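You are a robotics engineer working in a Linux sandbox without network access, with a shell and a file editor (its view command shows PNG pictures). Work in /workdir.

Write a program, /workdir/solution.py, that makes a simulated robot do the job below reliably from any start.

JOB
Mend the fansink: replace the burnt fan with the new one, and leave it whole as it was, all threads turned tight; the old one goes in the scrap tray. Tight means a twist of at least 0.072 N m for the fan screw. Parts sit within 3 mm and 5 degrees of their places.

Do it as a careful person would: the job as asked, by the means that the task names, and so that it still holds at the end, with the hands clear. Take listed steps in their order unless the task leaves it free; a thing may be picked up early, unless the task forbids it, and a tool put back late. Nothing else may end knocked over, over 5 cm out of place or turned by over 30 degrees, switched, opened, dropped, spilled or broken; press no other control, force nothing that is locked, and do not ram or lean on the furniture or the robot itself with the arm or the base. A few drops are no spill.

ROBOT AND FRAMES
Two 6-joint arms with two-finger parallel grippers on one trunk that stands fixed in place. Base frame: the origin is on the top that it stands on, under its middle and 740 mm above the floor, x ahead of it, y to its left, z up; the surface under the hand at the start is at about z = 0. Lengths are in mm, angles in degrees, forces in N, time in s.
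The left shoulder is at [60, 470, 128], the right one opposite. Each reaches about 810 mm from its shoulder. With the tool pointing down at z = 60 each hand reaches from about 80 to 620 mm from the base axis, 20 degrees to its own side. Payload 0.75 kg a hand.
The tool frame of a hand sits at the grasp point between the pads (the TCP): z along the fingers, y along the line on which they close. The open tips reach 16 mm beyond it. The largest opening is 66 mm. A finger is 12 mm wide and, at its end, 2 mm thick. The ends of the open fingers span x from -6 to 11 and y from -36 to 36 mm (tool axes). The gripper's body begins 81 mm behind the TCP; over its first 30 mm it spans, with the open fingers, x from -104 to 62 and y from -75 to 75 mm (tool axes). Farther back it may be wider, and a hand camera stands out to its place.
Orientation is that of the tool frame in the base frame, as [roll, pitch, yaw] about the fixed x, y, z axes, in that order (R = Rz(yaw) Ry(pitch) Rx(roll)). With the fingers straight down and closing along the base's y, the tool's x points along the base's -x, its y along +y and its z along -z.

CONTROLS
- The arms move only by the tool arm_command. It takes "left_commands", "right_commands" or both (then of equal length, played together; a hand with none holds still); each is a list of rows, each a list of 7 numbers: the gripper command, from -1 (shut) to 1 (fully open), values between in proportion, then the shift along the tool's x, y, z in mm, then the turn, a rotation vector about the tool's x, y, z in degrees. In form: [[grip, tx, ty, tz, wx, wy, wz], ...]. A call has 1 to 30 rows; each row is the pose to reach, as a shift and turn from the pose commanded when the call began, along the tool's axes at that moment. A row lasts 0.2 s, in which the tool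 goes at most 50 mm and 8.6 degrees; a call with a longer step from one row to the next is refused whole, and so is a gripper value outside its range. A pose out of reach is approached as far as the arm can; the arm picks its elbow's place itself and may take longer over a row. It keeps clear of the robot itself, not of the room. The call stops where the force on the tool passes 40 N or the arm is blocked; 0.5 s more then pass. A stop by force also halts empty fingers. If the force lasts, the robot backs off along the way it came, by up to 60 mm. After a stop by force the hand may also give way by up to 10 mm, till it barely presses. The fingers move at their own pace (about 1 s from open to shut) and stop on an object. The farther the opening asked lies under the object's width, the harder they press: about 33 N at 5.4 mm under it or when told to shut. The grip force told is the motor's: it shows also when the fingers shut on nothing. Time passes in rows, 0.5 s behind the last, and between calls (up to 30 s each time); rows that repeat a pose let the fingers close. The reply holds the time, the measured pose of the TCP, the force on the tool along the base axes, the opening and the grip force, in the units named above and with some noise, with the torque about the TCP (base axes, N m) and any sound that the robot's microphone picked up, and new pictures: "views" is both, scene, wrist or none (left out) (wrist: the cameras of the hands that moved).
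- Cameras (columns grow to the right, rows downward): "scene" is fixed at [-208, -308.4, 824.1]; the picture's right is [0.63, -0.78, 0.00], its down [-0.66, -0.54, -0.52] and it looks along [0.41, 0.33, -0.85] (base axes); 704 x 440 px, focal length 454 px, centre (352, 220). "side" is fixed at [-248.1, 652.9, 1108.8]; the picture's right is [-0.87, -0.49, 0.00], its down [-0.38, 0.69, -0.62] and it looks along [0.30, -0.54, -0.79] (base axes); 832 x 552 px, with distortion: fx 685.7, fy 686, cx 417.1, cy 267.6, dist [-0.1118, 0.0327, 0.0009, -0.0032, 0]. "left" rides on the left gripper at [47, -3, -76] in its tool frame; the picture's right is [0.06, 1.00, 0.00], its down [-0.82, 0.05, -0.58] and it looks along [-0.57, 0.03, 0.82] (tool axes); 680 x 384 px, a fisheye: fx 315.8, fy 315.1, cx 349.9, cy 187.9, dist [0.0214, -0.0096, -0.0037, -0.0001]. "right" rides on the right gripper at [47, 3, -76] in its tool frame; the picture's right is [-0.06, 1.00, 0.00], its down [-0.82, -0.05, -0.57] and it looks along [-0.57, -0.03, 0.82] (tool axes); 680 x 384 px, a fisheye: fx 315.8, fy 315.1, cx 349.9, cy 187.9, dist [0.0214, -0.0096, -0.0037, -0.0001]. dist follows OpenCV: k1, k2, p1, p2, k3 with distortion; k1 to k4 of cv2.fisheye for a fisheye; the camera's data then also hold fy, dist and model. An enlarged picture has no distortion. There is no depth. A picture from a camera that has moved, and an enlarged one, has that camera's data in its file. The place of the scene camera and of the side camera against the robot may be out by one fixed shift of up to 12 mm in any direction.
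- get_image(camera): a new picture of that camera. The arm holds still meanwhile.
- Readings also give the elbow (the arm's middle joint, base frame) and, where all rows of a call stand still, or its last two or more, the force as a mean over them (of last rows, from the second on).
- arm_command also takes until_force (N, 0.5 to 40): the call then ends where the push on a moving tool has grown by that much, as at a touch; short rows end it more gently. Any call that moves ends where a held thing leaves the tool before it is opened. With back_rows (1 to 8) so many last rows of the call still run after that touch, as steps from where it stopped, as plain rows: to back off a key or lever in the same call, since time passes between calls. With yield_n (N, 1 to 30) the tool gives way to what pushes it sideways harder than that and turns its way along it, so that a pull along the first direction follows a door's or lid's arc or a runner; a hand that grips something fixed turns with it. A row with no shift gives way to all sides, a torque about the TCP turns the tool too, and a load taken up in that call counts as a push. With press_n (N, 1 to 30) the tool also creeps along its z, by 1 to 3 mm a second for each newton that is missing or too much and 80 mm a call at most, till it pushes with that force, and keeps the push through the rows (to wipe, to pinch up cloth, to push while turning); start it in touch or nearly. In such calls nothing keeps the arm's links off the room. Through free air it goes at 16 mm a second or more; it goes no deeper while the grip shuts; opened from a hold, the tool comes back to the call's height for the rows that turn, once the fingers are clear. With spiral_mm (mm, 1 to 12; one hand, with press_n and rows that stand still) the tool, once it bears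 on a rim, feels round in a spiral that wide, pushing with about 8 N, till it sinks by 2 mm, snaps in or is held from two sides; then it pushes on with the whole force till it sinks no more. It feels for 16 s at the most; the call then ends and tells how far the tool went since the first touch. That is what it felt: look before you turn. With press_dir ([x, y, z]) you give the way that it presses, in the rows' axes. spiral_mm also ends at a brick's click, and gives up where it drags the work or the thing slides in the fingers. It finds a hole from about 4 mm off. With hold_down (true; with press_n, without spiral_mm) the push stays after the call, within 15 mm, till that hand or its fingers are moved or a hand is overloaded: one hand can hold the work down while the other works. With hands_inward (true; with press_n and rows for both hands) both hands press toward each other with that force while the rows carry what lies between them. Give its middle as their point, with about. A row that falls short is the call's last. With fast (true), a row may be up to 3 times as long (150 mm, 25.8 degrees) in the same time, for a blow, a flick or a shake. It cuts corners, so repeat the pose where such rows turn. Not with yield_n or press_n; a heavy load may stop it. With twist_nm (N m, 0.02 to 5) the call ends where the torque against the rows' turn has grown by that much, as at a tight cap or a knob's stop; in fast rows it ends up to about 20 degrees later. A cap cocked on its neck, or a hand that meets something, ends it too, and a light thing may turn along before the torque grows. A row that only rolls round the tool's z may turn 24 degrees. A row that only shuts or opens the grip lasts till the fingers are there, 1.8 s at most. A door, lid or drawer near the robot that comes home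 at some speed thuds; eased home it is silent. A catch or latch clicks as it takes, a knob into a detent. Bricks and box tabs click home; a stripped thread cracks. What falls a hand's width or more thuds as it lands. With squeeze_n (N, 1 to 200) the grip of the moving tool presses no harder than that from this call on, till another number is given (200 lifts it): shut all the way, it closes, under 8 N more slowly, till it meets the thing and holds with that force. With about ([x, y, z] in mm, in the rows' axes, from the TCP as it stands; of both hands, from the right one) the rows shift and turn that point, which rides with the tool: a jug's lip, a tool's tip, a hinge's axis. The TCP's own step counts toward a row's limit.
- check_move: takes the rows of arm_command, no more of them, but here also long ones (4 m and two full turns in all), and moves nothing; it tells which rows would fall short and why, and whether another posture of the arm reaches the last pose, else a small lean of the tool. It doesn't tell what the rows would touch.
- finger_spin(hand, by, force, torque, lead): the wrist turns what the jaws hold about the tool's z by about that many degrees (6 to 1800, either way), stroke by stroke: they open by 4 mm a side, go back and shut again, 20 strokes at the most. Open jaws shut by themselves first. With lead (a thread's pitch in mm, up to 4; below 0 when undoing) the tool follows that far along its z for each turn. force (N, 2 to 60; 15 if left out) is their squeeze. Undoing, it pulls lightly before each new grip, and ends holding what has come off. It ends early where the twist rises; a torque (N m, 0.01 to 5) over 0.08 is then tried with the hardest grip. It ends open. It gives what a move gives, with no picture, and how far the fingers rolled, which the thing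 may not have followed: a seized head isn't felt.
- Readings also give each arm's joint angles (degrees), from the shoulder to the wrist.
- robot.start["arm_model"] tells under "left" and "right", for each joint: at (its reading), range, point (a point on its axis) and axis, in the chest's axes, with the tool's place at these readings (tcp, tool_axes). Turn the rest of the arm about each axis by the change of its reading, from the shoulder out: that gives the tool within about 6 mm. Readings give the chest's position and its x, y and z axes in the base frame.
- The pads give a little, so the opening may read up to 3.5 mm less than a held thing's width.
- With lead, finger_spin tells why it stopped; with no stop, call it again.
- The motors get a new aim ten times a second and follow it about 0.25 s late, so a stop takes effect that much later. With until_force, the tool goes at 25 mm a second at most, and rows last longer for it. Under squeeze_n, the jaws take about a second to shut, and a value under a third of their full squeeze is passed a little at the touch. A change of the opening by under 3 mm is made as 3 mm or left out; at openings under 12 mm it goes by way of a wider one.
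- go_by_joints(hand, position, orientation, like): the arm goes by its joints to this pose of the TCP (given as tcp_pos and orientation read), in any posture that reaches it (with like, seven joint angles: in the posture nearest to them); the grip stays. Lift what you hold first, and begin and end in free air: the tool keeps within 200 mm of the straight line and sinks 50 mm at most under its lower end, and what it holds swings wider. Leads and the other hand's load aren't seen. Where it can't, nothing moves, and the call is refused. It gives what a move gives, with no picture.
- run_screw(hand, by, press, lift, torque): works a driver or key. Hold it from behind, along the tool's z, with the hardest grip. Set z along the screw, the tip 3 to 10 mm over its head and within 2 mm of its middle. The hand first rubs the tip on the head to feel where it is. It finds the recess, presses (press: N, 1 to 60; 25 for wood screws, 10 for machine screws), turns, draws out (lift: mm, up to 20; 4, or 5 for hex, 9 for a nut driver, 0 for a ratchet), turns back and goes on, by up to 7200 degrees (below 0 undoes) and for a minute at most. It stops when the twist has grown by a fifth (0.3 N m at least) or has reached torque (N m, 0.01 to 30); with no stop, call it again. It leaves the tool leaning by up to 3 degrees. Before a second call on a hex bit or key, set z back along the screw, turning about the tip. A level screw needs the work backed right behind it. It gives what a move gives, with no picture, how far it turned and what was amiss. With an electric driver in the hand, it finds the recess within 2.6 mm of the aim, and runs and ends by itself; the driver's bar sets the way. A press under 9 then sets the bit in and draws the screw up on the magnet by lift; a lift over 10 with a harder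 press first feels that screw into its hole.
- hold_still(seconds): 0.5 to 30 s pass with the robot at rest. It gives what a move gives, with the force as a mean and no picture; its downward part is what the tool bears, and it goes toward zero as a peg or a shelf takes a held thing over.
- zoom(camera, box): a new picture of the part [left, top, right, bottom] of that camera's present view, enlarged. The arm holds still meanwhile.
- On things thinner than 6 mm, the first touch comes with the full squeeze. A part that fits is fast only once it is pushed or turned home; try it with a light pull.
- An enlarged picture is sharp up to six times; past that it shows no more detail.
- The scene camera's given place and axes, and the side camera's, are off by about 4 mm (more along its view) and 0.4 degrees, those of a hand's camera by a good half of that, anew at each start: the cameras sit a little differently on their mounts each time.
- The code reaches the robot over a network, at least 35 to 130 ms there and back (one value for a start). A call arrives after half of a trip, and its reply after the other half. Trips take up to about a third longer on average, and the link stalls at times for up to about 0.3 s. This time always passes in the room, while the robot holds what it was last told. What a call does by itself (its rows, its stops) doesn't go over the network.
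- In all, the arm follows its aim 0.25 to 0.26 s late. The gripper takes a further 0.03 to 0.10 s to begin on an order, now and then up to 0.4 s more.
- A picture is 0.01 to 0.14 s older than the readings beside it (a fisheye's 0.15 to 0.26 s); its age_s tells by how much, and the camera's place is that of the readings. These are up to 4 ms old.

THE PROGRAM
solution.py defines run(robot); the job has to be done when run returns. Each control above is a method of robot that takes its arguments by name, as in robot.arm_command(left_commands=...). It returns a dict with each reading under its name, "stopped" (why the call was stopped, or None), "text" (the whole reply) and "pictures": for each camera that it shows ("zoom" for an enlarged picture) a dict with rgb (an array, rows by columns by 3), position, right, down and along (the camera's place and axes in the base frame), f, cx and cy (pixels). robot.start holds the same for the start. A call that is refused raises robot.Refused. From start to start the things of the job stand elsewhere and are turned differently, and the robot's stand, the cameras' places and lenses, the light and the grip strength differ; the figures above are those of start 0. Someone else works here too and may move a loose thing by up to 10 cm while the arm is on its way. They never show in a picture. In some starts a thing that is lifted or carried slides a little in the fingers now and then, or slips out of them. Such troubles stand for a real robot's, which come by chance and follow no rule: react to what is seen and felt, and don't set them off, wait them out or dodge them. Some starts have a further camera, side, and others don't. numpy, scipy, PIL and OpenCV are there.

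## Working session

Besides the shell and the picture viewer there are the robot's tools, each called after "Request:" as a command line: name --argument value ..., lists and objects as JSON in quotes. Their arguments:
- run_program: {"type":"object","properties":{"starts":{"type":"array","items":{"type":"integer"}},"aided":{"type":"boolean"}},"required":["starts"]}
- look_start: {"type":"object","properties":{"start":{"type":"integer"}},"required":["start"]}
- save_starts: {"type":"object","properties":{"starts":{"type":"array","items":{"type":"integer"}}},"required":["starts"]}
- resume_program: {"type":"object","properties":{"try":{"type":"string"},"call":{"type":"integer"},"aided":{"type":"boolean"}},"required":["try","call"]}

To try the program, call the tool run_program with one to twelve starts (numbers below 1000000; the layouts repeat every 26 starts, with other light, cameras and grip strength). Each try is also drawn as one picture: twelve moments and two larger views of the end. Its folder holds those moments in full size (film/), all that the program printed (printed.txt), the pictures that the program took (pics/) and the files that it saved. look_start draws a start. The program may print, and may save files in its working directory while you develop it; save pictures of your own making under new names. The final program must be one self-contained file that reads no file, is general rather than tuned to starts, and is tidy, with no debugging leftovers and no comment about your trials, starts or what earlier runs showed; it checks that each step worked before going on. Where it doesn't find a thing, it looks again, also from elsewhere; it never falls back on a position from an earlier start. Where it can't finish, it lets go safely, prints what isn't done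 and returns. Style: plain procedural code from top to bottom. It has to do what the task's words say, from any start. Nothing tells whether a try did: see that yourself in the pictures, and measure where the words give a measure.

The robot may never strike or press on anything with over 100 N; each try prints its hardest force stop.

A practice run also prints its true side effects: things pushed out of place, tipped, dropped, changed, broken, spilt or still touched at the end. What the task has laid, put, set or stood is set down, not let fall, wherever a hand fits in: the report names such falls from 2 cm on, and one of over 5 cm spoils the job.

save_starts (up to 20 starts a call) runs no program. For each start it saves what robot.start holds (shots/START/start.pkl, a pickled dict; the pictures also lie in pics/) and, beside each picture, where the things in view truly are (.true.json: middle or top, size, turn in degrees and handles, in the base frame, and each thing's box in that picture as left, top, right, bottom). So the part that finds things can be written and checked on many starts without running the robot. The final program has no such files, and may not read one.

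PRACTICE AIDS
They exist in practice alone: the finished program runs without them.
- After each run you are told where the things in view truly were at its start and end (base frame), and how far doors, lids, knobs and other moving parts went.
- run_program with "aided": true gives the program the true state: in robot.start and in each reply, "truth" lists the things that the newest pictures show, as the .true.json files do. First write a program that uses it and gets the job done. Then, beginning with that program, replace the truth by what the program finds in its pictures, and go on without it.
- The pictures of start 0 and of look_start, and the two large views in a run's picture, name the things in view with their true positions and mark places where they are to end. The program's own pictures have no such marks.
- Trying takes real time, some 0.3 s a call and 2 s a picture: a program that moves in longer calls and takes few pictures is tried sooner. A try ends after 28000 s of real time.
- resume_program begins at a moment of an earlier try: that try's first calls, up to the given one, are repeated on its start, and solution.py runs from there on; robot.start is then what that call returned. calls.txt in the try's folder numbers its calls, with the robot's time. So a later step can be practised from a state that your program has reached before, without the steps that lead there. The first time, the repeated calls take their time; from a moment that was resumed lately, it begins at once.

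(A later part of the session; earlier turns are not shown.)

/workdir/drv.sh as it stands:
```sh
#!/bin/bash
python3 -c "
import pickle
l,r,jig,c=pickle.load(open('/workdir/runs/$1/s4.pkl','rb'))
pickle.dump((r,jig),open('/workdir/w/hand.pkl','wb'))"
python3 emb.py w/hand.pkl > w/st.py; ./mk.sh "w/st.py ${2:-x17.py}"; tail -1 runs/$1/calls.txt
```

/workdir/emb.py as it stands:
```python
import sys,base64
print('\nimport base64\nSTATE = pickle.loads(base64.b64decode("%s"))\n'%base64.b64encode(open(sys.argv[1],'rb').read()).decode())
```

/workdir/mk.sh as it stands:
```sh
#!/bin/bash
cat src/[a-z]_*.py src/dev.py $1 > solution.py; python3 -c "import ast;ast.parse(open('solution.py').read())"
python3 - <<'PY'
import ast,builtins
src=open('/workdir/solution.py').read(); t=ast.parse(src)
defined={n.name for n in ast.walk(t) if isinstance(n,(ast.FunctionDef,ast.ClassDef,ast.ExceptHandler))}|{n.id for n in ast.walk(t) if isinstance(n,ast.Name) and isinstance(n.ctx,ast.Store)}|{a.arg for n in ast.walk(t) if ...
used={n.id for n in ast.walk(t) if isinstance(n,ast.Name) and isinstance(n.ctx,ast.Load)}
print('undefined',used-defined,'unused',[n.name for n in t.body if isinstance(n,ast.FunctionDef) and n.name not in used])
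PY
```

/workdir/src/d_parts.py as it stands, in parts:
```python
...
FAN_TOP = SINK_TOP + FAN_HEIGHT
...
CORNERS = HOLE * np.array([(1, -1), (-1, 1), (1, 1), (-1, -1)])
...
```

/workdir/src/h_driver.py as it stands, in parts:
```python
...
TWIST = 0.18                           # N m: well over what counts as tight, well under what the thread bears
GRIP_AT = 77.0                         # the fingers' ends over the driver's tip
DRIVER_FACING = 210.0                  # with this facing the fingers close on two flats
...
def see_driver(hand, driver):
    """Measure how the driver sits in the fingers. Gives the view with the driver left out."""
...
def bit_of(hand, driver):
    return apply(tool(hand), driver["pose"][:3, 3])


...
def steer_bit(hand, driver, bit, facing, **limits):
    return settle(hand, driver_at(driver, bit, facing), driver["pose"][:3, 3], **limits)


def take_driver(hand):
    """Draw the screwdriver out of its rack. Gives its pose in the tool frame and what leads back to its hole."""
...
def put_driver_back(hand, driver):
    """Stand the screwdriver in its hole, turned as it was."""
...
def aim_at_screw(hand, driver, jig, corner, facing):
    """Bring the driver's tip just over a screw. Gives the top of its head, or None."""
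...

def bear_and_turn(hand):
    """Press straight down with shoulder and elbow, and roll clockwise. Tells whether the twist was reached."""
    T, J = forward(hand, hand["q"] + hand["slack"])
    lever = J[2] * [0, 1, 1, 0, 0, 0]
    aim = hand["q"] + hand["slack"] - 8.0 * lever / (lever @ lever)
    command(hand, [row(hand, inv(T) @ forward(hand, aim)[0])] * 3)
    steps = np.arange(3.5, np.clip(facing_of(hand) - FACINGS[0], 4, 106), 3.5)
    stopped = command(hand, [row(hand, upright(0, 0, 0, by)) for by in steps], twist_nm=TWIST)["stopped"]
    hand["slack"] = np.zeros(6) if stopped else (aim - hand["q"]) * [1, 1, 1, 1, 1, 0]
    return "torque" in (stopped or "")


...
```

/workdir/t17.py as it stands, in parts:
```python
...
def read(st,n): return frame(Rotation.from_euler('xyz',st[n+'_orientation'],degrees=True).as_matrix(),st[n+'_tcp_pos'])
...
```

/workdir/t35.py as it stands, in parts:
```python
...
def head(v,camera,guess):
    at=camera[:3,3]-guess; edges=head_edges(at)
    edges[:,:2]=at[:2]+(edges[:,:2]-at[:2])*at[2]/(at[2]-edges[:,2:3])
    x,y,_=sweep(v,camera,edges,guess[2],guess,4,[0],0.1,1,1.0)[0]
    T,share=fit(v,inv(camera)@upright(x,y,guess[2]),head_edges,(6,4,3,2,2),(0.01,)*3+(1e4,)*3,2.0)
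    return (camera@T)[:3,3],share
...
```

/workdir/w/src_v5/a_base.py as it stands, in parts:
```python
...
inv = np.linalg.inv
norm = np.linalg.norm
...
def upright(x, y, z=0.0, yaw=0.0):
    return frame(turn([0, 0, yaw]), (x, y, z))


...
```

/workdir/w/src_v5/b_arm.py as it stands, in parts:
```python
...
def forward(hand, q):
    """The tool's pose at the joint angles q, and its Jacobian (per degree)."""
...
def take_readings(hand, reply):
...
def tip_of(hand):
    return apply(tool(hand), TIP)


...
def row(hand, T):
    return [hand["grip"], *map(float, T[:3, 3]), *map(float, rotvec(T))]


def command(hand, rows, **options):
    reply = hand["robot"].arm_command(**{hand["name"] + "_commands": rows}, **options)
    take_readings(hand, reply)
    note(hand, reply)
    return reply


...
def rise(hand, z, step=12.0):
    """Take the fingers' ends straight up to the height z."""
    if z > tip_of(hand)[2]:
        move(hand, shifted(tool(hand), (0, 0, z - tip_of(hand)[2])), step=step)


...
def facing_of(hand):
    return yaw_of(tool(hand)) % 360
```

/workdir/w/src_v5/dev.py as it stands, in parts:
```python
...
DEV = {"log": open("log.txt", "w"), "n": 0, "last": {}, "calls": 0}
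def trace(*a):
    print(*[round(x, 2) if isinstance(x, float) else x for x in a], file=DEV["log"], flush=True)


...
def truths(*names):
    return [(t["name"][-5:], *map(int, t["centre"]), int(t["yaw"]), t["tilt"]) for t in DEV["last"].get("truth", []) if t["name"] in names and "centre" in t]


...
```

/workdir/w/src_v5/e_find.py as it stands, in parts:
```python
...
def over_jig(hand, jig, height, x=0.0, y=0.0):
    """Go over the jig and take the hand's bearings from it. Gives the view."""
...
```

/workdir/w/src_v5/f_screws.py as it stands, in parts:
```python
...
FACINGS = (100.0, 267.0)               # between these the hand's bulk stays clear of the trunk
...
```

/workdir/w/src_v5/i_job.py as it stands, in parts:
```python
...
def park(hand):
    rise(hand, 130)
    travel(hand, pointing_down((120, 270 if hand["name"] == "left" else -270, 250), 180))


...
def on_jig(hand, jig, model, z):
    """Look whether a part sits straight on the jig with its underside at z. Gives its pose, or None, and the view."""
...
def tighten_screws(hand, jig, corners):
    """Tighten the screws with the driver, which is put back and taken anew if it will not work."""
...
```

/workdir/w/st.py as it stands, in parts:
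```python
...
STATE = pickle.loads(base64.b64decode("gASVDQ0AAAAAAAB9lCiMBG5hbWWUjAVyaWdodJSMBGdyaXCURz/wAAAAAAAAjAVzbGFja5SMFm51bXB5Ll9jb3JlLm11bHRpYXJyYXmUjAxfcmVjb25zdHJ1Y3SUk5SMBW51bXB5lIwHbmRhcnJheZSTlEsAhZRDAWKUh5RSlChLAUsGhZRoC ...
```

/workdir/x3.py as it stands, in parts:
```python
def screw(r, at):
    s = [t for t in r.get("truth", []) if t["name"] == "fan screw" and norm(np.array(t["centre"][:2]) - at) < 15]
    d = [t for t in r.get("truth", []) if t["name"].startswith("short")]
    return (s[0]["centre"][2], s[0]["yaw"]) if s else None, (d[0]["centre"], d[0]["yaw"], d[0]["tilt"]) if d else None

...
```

Request:
resume_program --try "037_start51" --call 527 --aided true

```text
start 51: the program ran to its end; ended at 916 s after 247 calls; force stops 0; side effects: none; picture: runs/052_start51/film.png
truly, at the start (base frame, mm): server heat sink middle [110.0, 0.0, 39.0], turned -90.0 degrees; new fan middle [161.0, -246.0, 13.0], turned 130.0 degrees; finger guard middle [110.0, 0.0, 66.0], turned -90.0 degrees; fan screw middle [86.0, 24.0, 54.0], turned -90.0 degrees; fan screw middle [134.0, -25.0, 54.0], turned -90.0 degrees; burnt fan middle [110.0, 0.0, 51.0], turned -90.0 degrees; scrap tray top [129.0, 219.0, 4.0], turned -84.0 degrees; cold plate leaflet middle [336.0, -210.0, 133.0], turned 90.0 degrees; fansink leaflet middle [365.0, 296.0, 133.0], turned -96.0 degrees; dust cap middle [535.0, 171.0, 10.0], turned 90.0 degrees; dust cap middle [535.0, 229.0, 10.0], turned 90.0 degrees; scrap tray middle [129.0, 219.0, 18.0], turned -84.0 degrees; copper base plate middle [580.0, -160.0, 9.0], turned 90.0 degrees; hose fitting middle [615.0, 176.0, 23.0], turned 90.0 degrees; hex driver middle [602.0, 340.0, 69.0], turned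 90.0 degrees; manifold block middle [580.0, -305.0, 8.0], turned 90.0 degrees
truly, at the end (base frame, mm): server heat sink middle [110.0, 0.0, 39.0], turned -90.0 degrees; new fan middle [110.0, 0.0, 50.0], turned -90.0 degrees; finger guard middle [110.0, 0.0, 66.0], turned -90.0 degrees; fan screw middle [86.0, 25.0, 54.0], turned 95.0 degrees; fan screw middle [134.0, -25.0, 54.0], turned 91.0 degrees; burnt fan middle [129.0, 220.0, 17.0], turned -89.0 degrees; scrap tray top [129.0, 219.0, 4.0], turned -84.0 degrees; short cross screwdriver middle [-10.0, -230.0, 69.0], turned -90.0 degrees; scrap tray middle [129.0, 219.0, 18.0], turned -84.0 degrees; fansink leaflet middle [365.0, 296.0, 133.0], turned -96.0 degrees; cold plate leaflet middle [336.0, -210.0, 133.0], turned 90.0 degrees
e [] facing 234.9 tip [-0.22 -0.21 -2.01] [1.3  5.41 7.28] -0.01
turn None [] facing 131.3 tip [-1.01 -0.05 -3.53] [ 2.7  9.8 10.2] 0.25
    [(86.0, 126.0), (134.0, 108.0)] [-0.02  0.12 93.29]
== [-24.5  24.5] 265 13 [ 0.02  0.06 93.07]
down None [] facing 265.0 tip [-0.2  -0.24 -0.72] [-0.8 -8.7 -2.8] 0.03
press None [] facing 265.0 tip [-0.18  0.12 -2.02] [0.01 1.92 3.69] -0.01
turn None [] facing 160.1 tip [ 0.14 -0.49 -3.42] [0.6 5.2 3. ] 0.01
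    [(85.0, 127.0), (134.0, 107.0)] [-0.7  -0.05 93.2 ]
== [ 24.5 -24.5] 265 13 [-0.62  0.02 93.21]
down None [] facing 264.8 tip [-0.04  0.41 -0.56] [1.8 7.  2.6] 0.0
press None [] facing 264.8 tip [ 0.35 -0.91 -2.35] [-0.91 -4.06  2.65] 0.03
turn stopped in row 16 (r [] facing 216.8 tip [-0.32 -1.28 -3.65] [-0.4 -2.3 -0.9] 0.03
press None [] facing 217.0 tip [-0.31 -1.28 -3.75] [ 1.3   5.56 10.81] -0.04
turn stopped in row 4 (ri [] facing 213.1 tip [-0.39 -1.34 -3.73] [-0.5 -0.6 -2.2] -0.01
    [(86.0, 126.0), (134.0, 97.0)] [-2.07  0.04 93.05]
== [-24.5  24.5] 240 13 [-2.01  0.04 92.96]
down None [] facing 240.0 tip [ 0.37 -0.17  0.71] [ 1.1 14.1  2.9] 0.03
press None [] facing 239.9 tip [ 0.74 -0.2  -3.68] [1.34 4.58 8.67] 0.04
turn stopped in row 7 (ri [] facing 219.3 tip [ 0.37 -0.39 -3.68] [ -1.4 -14.8  -7.5] -0.03
press None [] facing 219.9 tip [ 0.41 -0.31 -3.77] [-0.2   0.37  6.04] 0.03
turn stopped in row 3 (ri [] facing 217.1 tip [ 0.22 -0.54 -3.47] [ -1.5 -13.8  -6.6] -0.06
    [(86.0, 102.0), (134.0, 97.0)] [-2.54  0.07 92.98]
== [ 24.5 -24.5] 205 13 [-2.47  0.01 93.01]
down None [] facing 205.1 tip [-0.41 -0.1  -0.17] [0.2 1.7 4.3] 0.03
press None [] facing 205.1 tip [ 0.02 -0.6  -2.69] [0.61 3.35 5.86] 0.0
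turn stopped in row 27 (r [] facing 119.6 tip [-1.22 -2.66 -3.68] [-0.7 -3.2 -2.5] -0.03
press None [] facing 119.9 tip [-1.06 -2.6  -3.78] [0.47 1.61 8.92] 0.05
turn stopped in row 4 (ri [] facing 116.0 tip [-1.2  -2.76 -3.67] [ 0.  -2.2 -1.3] -0.01
    [(86.0, 102.0), (134.0, 90.0)] [-1.17  2.06 92.93]
== [-24.5  24.5] 215 13 [-1.2   1.89 92.87]
down None [] facing 215.1 tip [-0.6   0.69 -0.12] [0.  7.8 1.1] -0.04
press None [] facing 215.0 tip [ 0.26 -0.09 -2.52] [0.3  4.56 5.41] 0.02
turn stopped in row 29 (r [] facing 124.5 tip [ 0.64 -1.65 -3.03] [ -1.  -13.8  -6. ] -0.02
press None [] facing 124.8 tip [ 0.67 -1.56 -3.53] [ 0.08 -0.74  7.08] -0.03
turn stopped in row 4 (ri [] facing 120.9 tip [ 0.53 -1.56 -3.22] [ -0.8 -13.7  -6.4] 0.0
    [(85.0, 95.0), (134.0, 91.0)] [-0.48  1.77 92.92]
```

```bash
cd /workdir; cat > x19.py <<'EOF'

def screw_yaws(hand):
    DEV["last"] = hand["robot"].get_image(camera=hand["name"])
    return [(t["centre"][0], t["yaw"]) for t in DEV["last"].get("truth", []) if t["name"] == "fan screw"]


def lower_aim(hand, shoulder, elbow=0.0, roll_by=0.0):
    aim = hand["q"] + hand["slack"]
    T, J = forward(hand, aim)
    aim[1:3] -= np.array([shoulder, elbow]) / J[2, 1:3]
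    r = command(hand, [row(hand, inv(T) @ forward(hand, aim)[0] @ upright(0, 0, 0, roll_by))] * 3)
    hand["slack"] = (aim - hand["q"]) * [1, 1, 1, 1, 1, 0]
    return r


def run(robot):
    hand, jig = STATE
    hand["robot"] = robot
    take_readings(hand, robot.start)
    hand["slack"], hand["grip"] = np.zeros(6), 1.0
    over_jig(hand, jig, 106)
    print(screw_yaws(hand))
    driver = take_driver(hand)
    for corner, facing in ((CORNERS[0], 235), (CORNERS[1], 265), (CORNERS[0], 265), (CORNERS[1], 240)):
        top = aim_at_screw(hand, driver, jig, corner, facing)
        if top is None:
            print("no aim"); put_driver_back(hand, driver); driver = take_driver(hand); top = aim_at_screw(hand, driver, jig, corner, facing)
        def tell(label, r):
            J = forward(hand, hand["q"])[1]
            tau = J[:3].T @ hand["force"] + np.radians(J[3:].T @ np.array(r["right_wrist_torque"])) * 1000
            trace("P", label, str(r["stopped"])[:17], "f", round(facing_of(hand)), "tip", bit_of(hand, driver) - top, "N", tau[1:3] / J[2, 1:3], "aim", -hand["slack"][1:3] * J[2, 1:3], "q", hand["q"][1:3])
        trace("P ==", corner, facing, driver["pose"][:3, 3], forward(hand, hand["q"])[1][2])
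        steer_bit(hand, driver, top + [0, 0, 2], facing, across=0.5, height=1.0)
        tell("over", DEV["last"])
        z = bit_of(hand, driver)[2]
        for k in range(8):
            tell("step", lower_aim(hand, 1.5))
            if bit_of(hand, driver)[2] < z - 0.5:
                break
        J = forward(hand, hand["q"])[1]
        tell("press", lower_aim(hand, bit_of(hand, driver)[2] - top[2] + 4 + 5, 1.5 + hand["slack"][2] * J[2, 2]))
        for limit in (0.07, TWIST, TWIST):
            aim = hand["q"] + hand["slack"]
            steps = np.arange(3.5, np.clip(facing_of(hand) - FACINGS[0], 4, 106), 3.5)
            r = command(hand, [row(hand, upright(0, 0, 0, by)) for by in steps], twist_nm=limit)
            hand["slack"] = np.zeros(6) if r["stopped"] else (aim - hand["q"]) * [1, 1, 1, 1, 1, 0]
            tell("turn", r)
            if not r["stopped"]:
                break
            tell("press", lower_aim(hand, 10.5, 1.5, -2))
        see_driver(hand, driver)
        trace("P   ", screw_yaws(hand), driver["pose"][:3, 3])
        steer_bit(hand, driver, top + [0, 0, 6], facing_of(hand), across=1.5, height=2.5, angle=2.0, tries=3)
        rise(hand, tip_of(hand)[2] + 12, step=6)
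    put_driver_back(hand, driver)
EOF
./drv.sh 037_start51 x19.py
```

```text
undefined {'base64'} unused ['run', 'run']
527 658.5 s arm_command
```

Request:
resume_program --try "037_start51" --call 527 --aided true

```text
start 51: the program ran to its end; ended at 871 s after 207 calls; force stops 0; side effects: none; picture: runs/053_start51/film.png
truly, at the start (base frame, mm): server heat sink middle [110.0, 0.0, 39.0], turned -90.0 degrees; new fan middle [161.0, -246.0, 13.0], turned 130.0 degrees; finger guard middle [110.0, 0.0, 66.0], turned -90.0 degrees; fan screw middle [86.0, 24.0, 54.0], turned -90.0 degrees; fan screw middle [134.0, -25.0, 54.0], turned -90.0 degrees; burnt fan middle [110.0, 0.0, 51.0], turned -90.0 degrees; scrap tray top [129.0, 219.0, 4.0], turned -84.0 degrees; cold plate leaflet middle [336.0, -210.0, 133.0], turned 90.0 degrees; fansink leaflet middle [365.0, 296.0, 133.0], turned -96.0 degrees; dust cap middle [535.0, 171.0, 10.0], turned 90.0 degrees; dust cap middle [535.0, 229.0, 10.0], turned 90.0 degrees; scrap tray middle [129.0, 219.0, 18.0], turned -84.0 degrees; copper base plate middle [580.0, -160.0, 9.0], turned 90.0 degrees; hose fitting middle [615.0, 176.0, 23.0], turned 90.0 degrees; hex driver middle [602.0, 340.0, 69.0], turned 90.0 degrees; manifold block middle [580.0, -305.0, 8.0], turned 90.0 degrees
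truly, at the end (base frame, mm): server heat sink middle [110.0, 0.0, 39.0], turned -90.0 degrees; new fan middle [110.0, 0.0, 50.0], turned -90.0 degrees; finger guard middle [110.0, 0.0, 66.0], turned -90.0 degrees; fan screw middle [85.0, 24.0, 54.0], turned 106.0 degrees; fan screw middle [134.0, -25.0, 54.0], turned 95.0 degrees; burnt fan middle [129.0, 220.0, 17.0], turned -89.0 degrees; scrap tray top [129.0, 219.0, 4.0], turned -84.0 degrees; short cross screwdriver middle [-8.0, -232.0, 69.0], turned -90.0 degrees; scrap tray middle [129.0, 219.0, 18.0], turned -84.0 degrees; fansink leaflet middle [365.0, 296.0, 133.0], turned -96.0 degrees; cold plate leaflet middle [336.0, -210.0, 133.0], turned 90.0 degrees
[(86.0, 126.0), (134.0, 120.0)]
```

```bash
cd /workdir; grep '^P' runs/053*/log.txt
```

```text
P == [ 24.5 -24.5] 235 [-0.03  1.02 92.68] [ 0.   -7.82 -5.15  0.07  0.07  0.  ]
P over None f 235 tip [-0.15 -0.31  2.38] N [1.97 9.12] aim [1.45 0.75] q [18.65 75.8 ]
P step None f 235 tip [-0.09  0.41  1.98] N [1.8  4.47] aim [2.83 0.48] q [18.67 75.85]
P step None f 235 tip [-0.31  0.46  1.96] N [ 0.45 -1.35] aim [3.9 0.9] q [18.72 75.77]
P step None f 235 tip [ 0.36 -0.07  0.97] N [ 0.57 -3.47] aim [4.46 0.85] q [18.84 75.78]
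P press None f 235 tip [-0.03 -0.06 -3.58] N [6.75 1.05] aim [8.71 2.71] q [19.57 75.54]
P turn stopped in row 3  f 232 tip [-0.09 -0.01 -3.58] N [ 0.14 -1.77] aim [0. 0.] q [19.56 75.56]
P press None f 234 tip [-0.03 -0.1  -3.67] N [10.01  3.98] aim [10.28  1.62] q [19.59 75.53]
P turn stopped in row 5  f 221 tip [-0.11  0.25 -3.59] N [ 0.24 -0.09] aim [0. 0.] q [19.71 75.34]
P press None f 223 tip [-0.17  0.25 -3.7 ] N [8.56 1.94] aim [9.52 2.36] q [19.83 75.17]
P turn stopped in row 4  f 218 tip [-0.04  0.23 -3.8 ] N [-0.65 -1.8 ] aim [0. 0.] q [19.93 75.05]
P press None f 220 tip [-0.07  0.27 -3.8 ] N [8.32 2.78] aim [10.68  1.33] q [19.9  75.08]
P    [(86.0, 126.0), (134.0, 102.0)] [-0.31  0.41 92.84]
P == [-24.5  24.5] 265 [-1.    0.49 92.14] [ 0.   -8.58 -5.12  0.08  0.11 -0.  ]
P over None f 265 tip [-0.23 -0.51  1.27] N [ 1.21 11.43] aim [-0.82  0.87] q [29.23 59.25]
P step None f 265 tip [-1.55 -0.28  1.35] N [-0.44  1.69] aim [0.39 1.24] q [29.27 59.18]
P step None f 265 tip [-1.51 -0.85  1.35] N [-1.78 -4.42] aim [2.   1.13] q [29.25 59.2 ]
P step None f 265 tip [-1.51 -0.85  1.35] N [-0.82 -3.37] aim [3.5  1.13] q [29.25 59.2 ]
P step None f 265 tip [-1.76 -2.12  0.44] N [-1.56 -7.84] aim [4.54 0.65] q [29.31 59.29]
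P press None f 265 tip [-1.87 -2.28 -0.36] N [ 5.53 -1.8 ] aim [13.28  1.4 ] q [29.39 59.31]
P turn None f 160 tip [-0.16 -0.24 -2.94] N [ 6.42 10.6 ] aim [8.22 3.95] q [29.98 58.81]
P    [(85.0, 125.0), (134.0, 102.0)] [-1.57  0.41 92.73]
P == [ 24.5 -24.5] 265 [-1.71  0.43 92.56] [ 0.   -7.83 -5.08  0.06  0.14 -0.  ]
P over None f 265 tip [-0.09  0.21  2.78] N [-0.4   7.82] aim [-2.13 -1.82] q [19.74 74.1 ]
P step None f 265 tip [0.27 0.01 2.89] N [-0.39  4.06] aim [-0.31 -2.05] q [19.7  74.14]
P step None f 265 tip [0.38 0.66 2.49] N [1.48 8.88] aim [ 0.88 -2.12] q [19.73 74.15]
P step None f 265 tip [0.38 0.56 2.39] N [0.16 0.6 ] aim [ 2.52 -2.36] q [19.72 74.2 ]
P step None f 265 tip [0.38 0.46 2.29] N [1.74 5.04] aim [ 4.16 -2.61] q [19.7  74.25]
P step None f 265 tip [-0.11  0.35  0.97] N [-0.96 -7.54] aim [ 4.08 -2.33] q [19.9 74.2]
P press None f 265 tip [ 0.44 -0.01 -2.94] N [12.23 15.99] aim [10.59  1.05] q [20.34 74.28]
P turn stopped in row 15 f 215 tip [-0.38 -0.86 -3.86] N [-0.23 -0.92] aim [0. 0.] q [20.53 74.17]
P press None f 217 tip [-0.5  -0.88 -3.96] N [8.11 1.88] aim [10.28  1.61] q [20.56 74.15]
P turn stopped in row 4  f 214 tip [-0.51 -0.78 -3.86] N [ 0.31 -0.63] aim [0. 0.] q [20.74 73.85]
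P press None f 216 tip [-0.48 -0.7  -3.96] N [9.29 4.74] aim [10.66  1.25] q [20.72 73.9 ]
P turn stopped in row 4  f 210 tip [-0.44 -0.67 -3.76] N [0.72 2.01] aim [0. 0.] q [20.79 73.76]
P press None f 212 tip [-0.33 -0.71 -3.86] N [8.74 1.1 ] aim [9.69 2.19] q [20.9  73.62]
P    [(86.0, 125.0), (134.0, 95.0)] [-3.17  0.1  92.31]
P == [-24.5  24.5] 240 [-3.27  0.15 92.08] [ 0.   -8.59 -5.02  0.15  0.2   0.  ]
P over None f 240 tip [0.43 0.54 3.51] N [ -2.86 -11.07] aim [ 3.36 -0.83] q [30.26 57.22]
P step None f 240 tip [0.43 2.44 3.73] N [0.8  2.12] aim [4.18 0.1 ] q [30.35 57.04]
P step None f 240 tip [0.48 3.16 3.53] N [1.98 5.22] aim [ 5.61 -0.  ] q [30.35 57.06]
P step None f 240 tip [0.15 2.1  3.32] N [ -2.5  -11.12] aim [ 6.99 -0.12] q [30.37 57.08]
P step None f 240 tip [-0.08  2.38  2.42] N [1.86 3.44] aim [ 8.49 -1.  ] q [30.37 57.26]
P press None f 240 tip [ 1.3   1.39 -3.62] N [8.29 2.28] aim [14.2   1.24] q [31.03 57.31]
P turn stopped in row 3  f 237 tip [ 1.46  1.35 -3.43] N [ -5.22 -14.62] aim [0. 0.] q [31.09 57.18]
P press None f 238 tip [ 1.4   1.34 -3.63] N [ 9.85 10.26] aim [10.26  1.54] q [31.12 57.17]
P turn stopped in row 5  f 225 tip [ 1.59  0.95 -3.52] N [ -5.36 -15.61] aim [0. 0.] q [31.09 57.19]
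P press None f 227 tip [ 1.45  1.1  -3.62] N [6.83 1.01] aim [10.22  1.68] q [31.12 57.16]
P turn stopped in row 4  f 222 tip [ 1.44  0.74 -2.81] N [ -4.45 -13.84] aim [0. 0.] q [31.13 56.99]
P press None f 223 tip [ 1.1   0.68 -3.32] N [8.66 6.88] aim [9.92 1.57] q [31.2  56.97]
P    [(85.0, 106.0), (134.0, 95.0)] [-1.88 -0.18 92.19]
```

```bash
cd /workdir; python3 - <<'EOF'
p='src/h_driver.py'; s=open(p).read()
a=s.index('def bear_and_turn')
new='''def bear_on_bit(hand, driver, top):
    """Press the bit into a head. The shoulder does it, for the elbow would push it sideways as well."""
    for depth in (13.5, 16, 18.5, 21):
        aim = hand["q"] + hand["slack"]
        T, J = forward(hand, aim)
        aim[1:3] = hand["q"][1:3] - np.array([bit_of(hand, driver)[2] - top[2] + depth, 1.5]) / J[2, 1:3]
        command(hand, [row(hand, inv(T) @ forward(hand, aim)[0])] * 3)
        hand["slack"] = aim - hand["q"]
        trace("bear", depth, bit_of(hand, driver) - top, hand["force"], float(hand["force"] @ J[:3, 1] / J[2, 1]))
        if hand["force"] @ J[:3, 1] / J[2, 1] > BEARING:
            return


def turn_until(hand, twist):
    """Roll clockwise, by a good quarter turn at most. Tells whether the twist was reached."""
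    aim = hand["q"] + hand["slack"]
    steps = np.arange(3.5, np.clip(facing_of(hand) - FACINGS[0], 4, 106), 3.5)
    stopped = command(hand, [row(hand, upright(0, 0, 0, by)) for by in steps], twist_nm=twist)["stopped"]
    hand["slack"] = np.zeros(6) if stopped else (aim - hand["q"]) * [1, 1, 1, 1, 1, 0]
    trace("turn", twist, str(stopped)[:18], facing_of(hand))
    return "torque" in (stopped or "")


def twist_tight(hand, driver, top):
    """Turn until the bit bites, then to the full twist. Tells whether that came twice at nearly the same angle."""
    facings = []
    for twist in (BITE, TWIST, TWIST):
        bear_on_bit(hand, driver, top)
        if not turn_until(hand, twist):
            return False
        facings.append(facing_of(hand))
    return facings[1] - facings[2] < 15


def drive_tight(hand, driver, jig, corner):
    """Tighten a screw. Tells whether the twist was reached with the bit in its recess."""
    facing = 265 if corner[1] > 0 else 235
    for _ in range(4):
        top = aim_at_screw(hand, driver, jig, corner, facing)
        if top is None:
            return False
        steer_bit(hand, driver, top - [0, 0, 0.5], facing, across=0.6, height=1.0, pace=2.0, tries=5)
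        tight = twist_tight(hand, driver, top)
        see_driver(hand, driver)
        off = bit_of(hand, driver) - top
        trace("driven", tight, facing_of(hand), off, truths("fan screw"))
        steer_bit(hand, driver, top + [0, 0, 6], facing_of(hand), across=1.5, height=2.5, angle=2.0, tries=3)
        rise(hand, tip_of(hand)[2] + 12, step=6)
        if tight and norm(off[:2]) < 2.5 and -6 < off[2] < -1.5:
            return True
    return False
'''
s=s[:a]+new
s=s.replace('GRIP_AT = 77.0 ','BITE = 0.07                            # N m: the bit has caught the recess\nBEARING = 6.0                          # N on the bit\nGRIP_AT = 77.0 ')
open(p,'w').write(s)
EOF
cat > x17.py <<'EOF'

def run(robot):
    hand, jig = STATE
    hand["robot"] = robot
    take_readings(hand, robot.start)
    hand["slack"], hand["grip"] = np.zeros(6), 1.0
    over_jig(hand, jig, 106)
    for _ in range(3):
        tighten_screws(hand, jig, CORNERS[:2])
    print(on_jig(hand, jig, guard_edges, FAN_TOP)[0] is not None)
    park(hand)
EOF
cat > dg.sh <<'EOF'
#!/bin/bash
grep -hE '^(bear|turn|driven|in hole|down hole|TROUBLE|LOST|driver )' runs/$1*/log.txt | cut -c1-170
EOF
chmod +x dg.sh; ./drv.sh 037_start51
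```

```text
undefined {'base64'} unused ['run', 'run']
527 658.5 s arm_command
```

Request:
resume_program --try "037_start51" --call 527 --aided true

```text
start 51: the program ran to its end; ended at 1037 s after 368 calls; force stops 0; side effects: none; picture: runs/054_start51/film.png
truly, at the start (base frame, mm): server heat sink middle [110.0, 0.0, 39.0], turned -90.0 degrees; new fan middle [161.0, -246.0, 13.0], turned 130.0 degrees; finger guard middle [110.0, 0.0, 66.0], turned -90.0 degrees; fan screw middle [86.0, 24.0, 54.0], turned -90.0 degrees; fan screw middle [134.0, -25.0, 54.0], turned -90.0 degrees; burnt fan middle [110.0, 0.0, 51.0], turned -90.0 degrees; scrap tray top [129.0, 219.0, 4.0], turned -84.0 degrees; cold plate leaflet middle [336.0, -210.0, 133.0], turned 90.0 degrees; fansink leaflet middle [365.0, 296.0, 133.0], turned -96.0 degrees; dust cap middle [535.0, 171.0, 10.0], turned 90.0 degrees; dust cap middle [535.0, 229.0, 10.0], turned 90.0 degrees; scrap tray middle [129.0, 219.0, 18.0], turned -84.0 degrees; copper base plate middle [580.0, -160.0, 9.0], turned 90.0 degrees; hose fitting middle [615.0, 176.0, 23.0], turned 90.0 degrees; hex driver middle [602.0, 340.0, 69.0], turned 90.0 degrees; manifold block middle [580.0, -305.0, 8.0], turned 90.0 degrees
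truly, at the end (base frame, mm): server heat sink middle [110.0, 0.0, 39.0], turned -90.0 degrees; new fan middle [110.0, 0.0, 50.0], turned -90.0 degrees; finger guard middle [109.0, 0.0, 66.0], turned -90.0 degrees; fan screw middle [85.0, 24.0, 54.0], turned 93.0 degrees; fan screw middle [134.0, -25.0, 54.0], turned 89.0 degrees; burnt fan middle [129.0, 220.0, 17.0], turned -89.0 degrees; scrap tray top [129.0, 219.0, 4.0], turned -84.0 degrees; short cross screwdriver middle [-10.0, -232.0, 69.0], turned -89.0 degrees; scrap tray middle [129.0, 219.0, 18.0], turned -84.0 degrees; cold plate leaflet middle [336.0, -210.0, 133.0], turned 90.0 degrees; fansink leaflet middle [365.0, 296.0, 133.0], turned -96.0 degrees
True
```

```bash
cd /workdir; ./dg.sh 054
```

```text
driver 0.92 (array([ -14.57, -236.74,    3.77]), array([ 1.24, -0.11, -0.33]))
bear 13.5 [-0.35 -1.46 -3.56] [0.25 0.21 5.49] 5.46
bear 16 [-0.35 -1.46 -3.56] [-0.31 -2.76  7.8 ] 7.95
turn 0.07 stopped in row 3 ( 232.15
bear 13.5 [-0.3  -1.32 -3.56] [-1.54 -7.6   7.47] 8.1
turn 0.18 stopped in row 5 ( 220.75
bear 13.5 [-0.77 -1.47 -3.58] [-0.94 -5.33  9.15] 9.59
turn 0.18 stopped in row 3 ( 217.15
driven True 217.15 [ 0.24 -0.   -3.57] [('screw', 86, 25, 54, 126, 0), ('screw', 134, -25, 54, 101, 0)]
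bear 13.5 [ 0.53 -0.42 -2.59] [-0.67 -7.31  1.71] 2.24
bear 16 [ 0.53 -0.42 -2.59] [ -0.96 -11.17   3.35] 4.0
bear 18.5 [ 0.69 -0.23 -3.11] [-0.28 -4.41  9.53] 9.76
turn 0.07 stopped in row 9 ( 239.7
bear 13.5 [ 0.76 -0.01 -3.8 ] [-0.26 -6.64  5.71] 6.25
turn 0.18 stopped in row 6 ( 225.31
bear 13.5 [ 0.58 -0.07 -3.8 ] [ -0.56 -11.37   4.27] 5.19
bear 16 [ 0.58 -0.07 -3.8 ] [-0.12 -4.3  10.64] 10.89
turn 0.18 stopped in row 3 ( 222.31
driven True 222.4 [ 0.73 -0.09 -4.23] [('screw', 86, 24, 54, 107, 0), ('screw', 134, -25, 54, 101, 0)]
in hole [ 0.08  0.31 -7.51] [-0.39  0.31  4.08]
down hole [  0.22  -0.23 -25.34] [0.5 0.8 4.1]
driver 0.88 (array([ -14.6 , -237.57,    3.84]), array([-1.92, -0.15, -0.27]))
bear 13.5 [ 0.16 -0.03 -3.2 ] [-1.24 -8.41  2.79] 3.44
bear 16 [ 0.45  0.91 -3.2 ] [-0.74 -6.66  7.65] 8.05
turn 0.07 stopped in row 7 ( 215.58
bear 13.5 [ 0.87  1.07 -4.41] [ 0.72  3.6  12.55] 12.25
turn 0.18 stopped in row 3 ( 213.57
bear 13.5 [ 0.97  0.9  -4.42] [ 0.53  2.59 11.26] 11.04
turn 0.18 stopped in row 4 ( 210.28
driven True 210.28 [ 0.81 -0.07 -4.37] [('screw', 85, 24, 54, 107, 0), ('screw', 134, -25, 54, 94, 0)]
bear 13.5 [ 0.06 -0.41 -3.09] [ -0.64 -10.7    0.56] 1.55
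bear 16 [ 0.06 -0.21 -3.19] [ 0.62  4.75 12.42] 12.16
turn 0.07 stopped in row 14  220.56
bear 13.5 [ 0.32  0.08 -3.98] [ 0.15  3.6  10.39] 10.12
turn 0.18 stopped in row 3 ( 218.66
bear 13.5 [ 0.17  0.06 -4.08] [0.2  2.31 9.68] 9.5
turn 0.18 stopped in row 4 ( 215.16
driven True 215.16 [ 0.26 -0.32 -3.55] [('screw', 85, 24, 54, 100, 0), ('screw', 134, -25, 54, 95, 0)]
in hole [ 0.18 -0.27 -8.06] [0.44 1.02 4.23]
down hole [ -0.12  -0.4  -25.58] [ 0.4 -0.1  3.5]
driver 0.9 (array([ -14.69, -236.84,    3.76]), array([ 1.17, -0.13, -0.23]))
bear 13.5 [ 0.21  0.12 -2.46] [-0.39 -3.57  7.7 ] 8.02
turn 0.07 stopped in row 9 ( 208.66
bear 13.5 [ 0.55  0.46 -3.55] [-1.31 -7.11  9.71] 10.31
turn 0.18 stopped in row 3 ( 207.66
bear 13.5 [ 0.68  0.63 -3.55] [-1.67 -7.81  7.75] 8.41
turn 0.18 stopped in row 4 ( 204.26
driven True 204.26 [ 0.64 -0.18 -3.41] [('screw', 85, 24, 54, 99, 0), ('screw', 134, -25, 54, 89, 0)]
bear 13.5 [ 0.52  0.12 -3.16] [0.35 4.13 8.54] 8.13
turn 0.07 stopped in row 16  213.06
bear 13.5 [ 0.92  1.4  -4.26] [-0.01 -6.39  4.45] 4.97
bear 16 [ 0.97  1.46 -4.27] [ -0.59 -12.56   6.49] 7.25
turn 0.18 stopped in row 3 ( 212.05
bear 13.5 [ 1.14  1.49 -4.27] [0.02 1.86 9.17] 9.02
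turn 0.18 stopped in row 4 ( 208.65
driven True 208.65 [ 0.64 -0.25 -3.66] [('screw', 85, 24, 54, 93, 0), ('screw', 134, -25, 54, 89, 0)]
in hole [ 0.45 -0.07 -6.45] [ 1.31 -0.78  1.5 ]
down hole [  0.33   0.24 -26.75] [1.  0.2 4.4]
```

```bash
cd /workdir; ./mk.sh
```

```text
undefined set() unused ['run']
```

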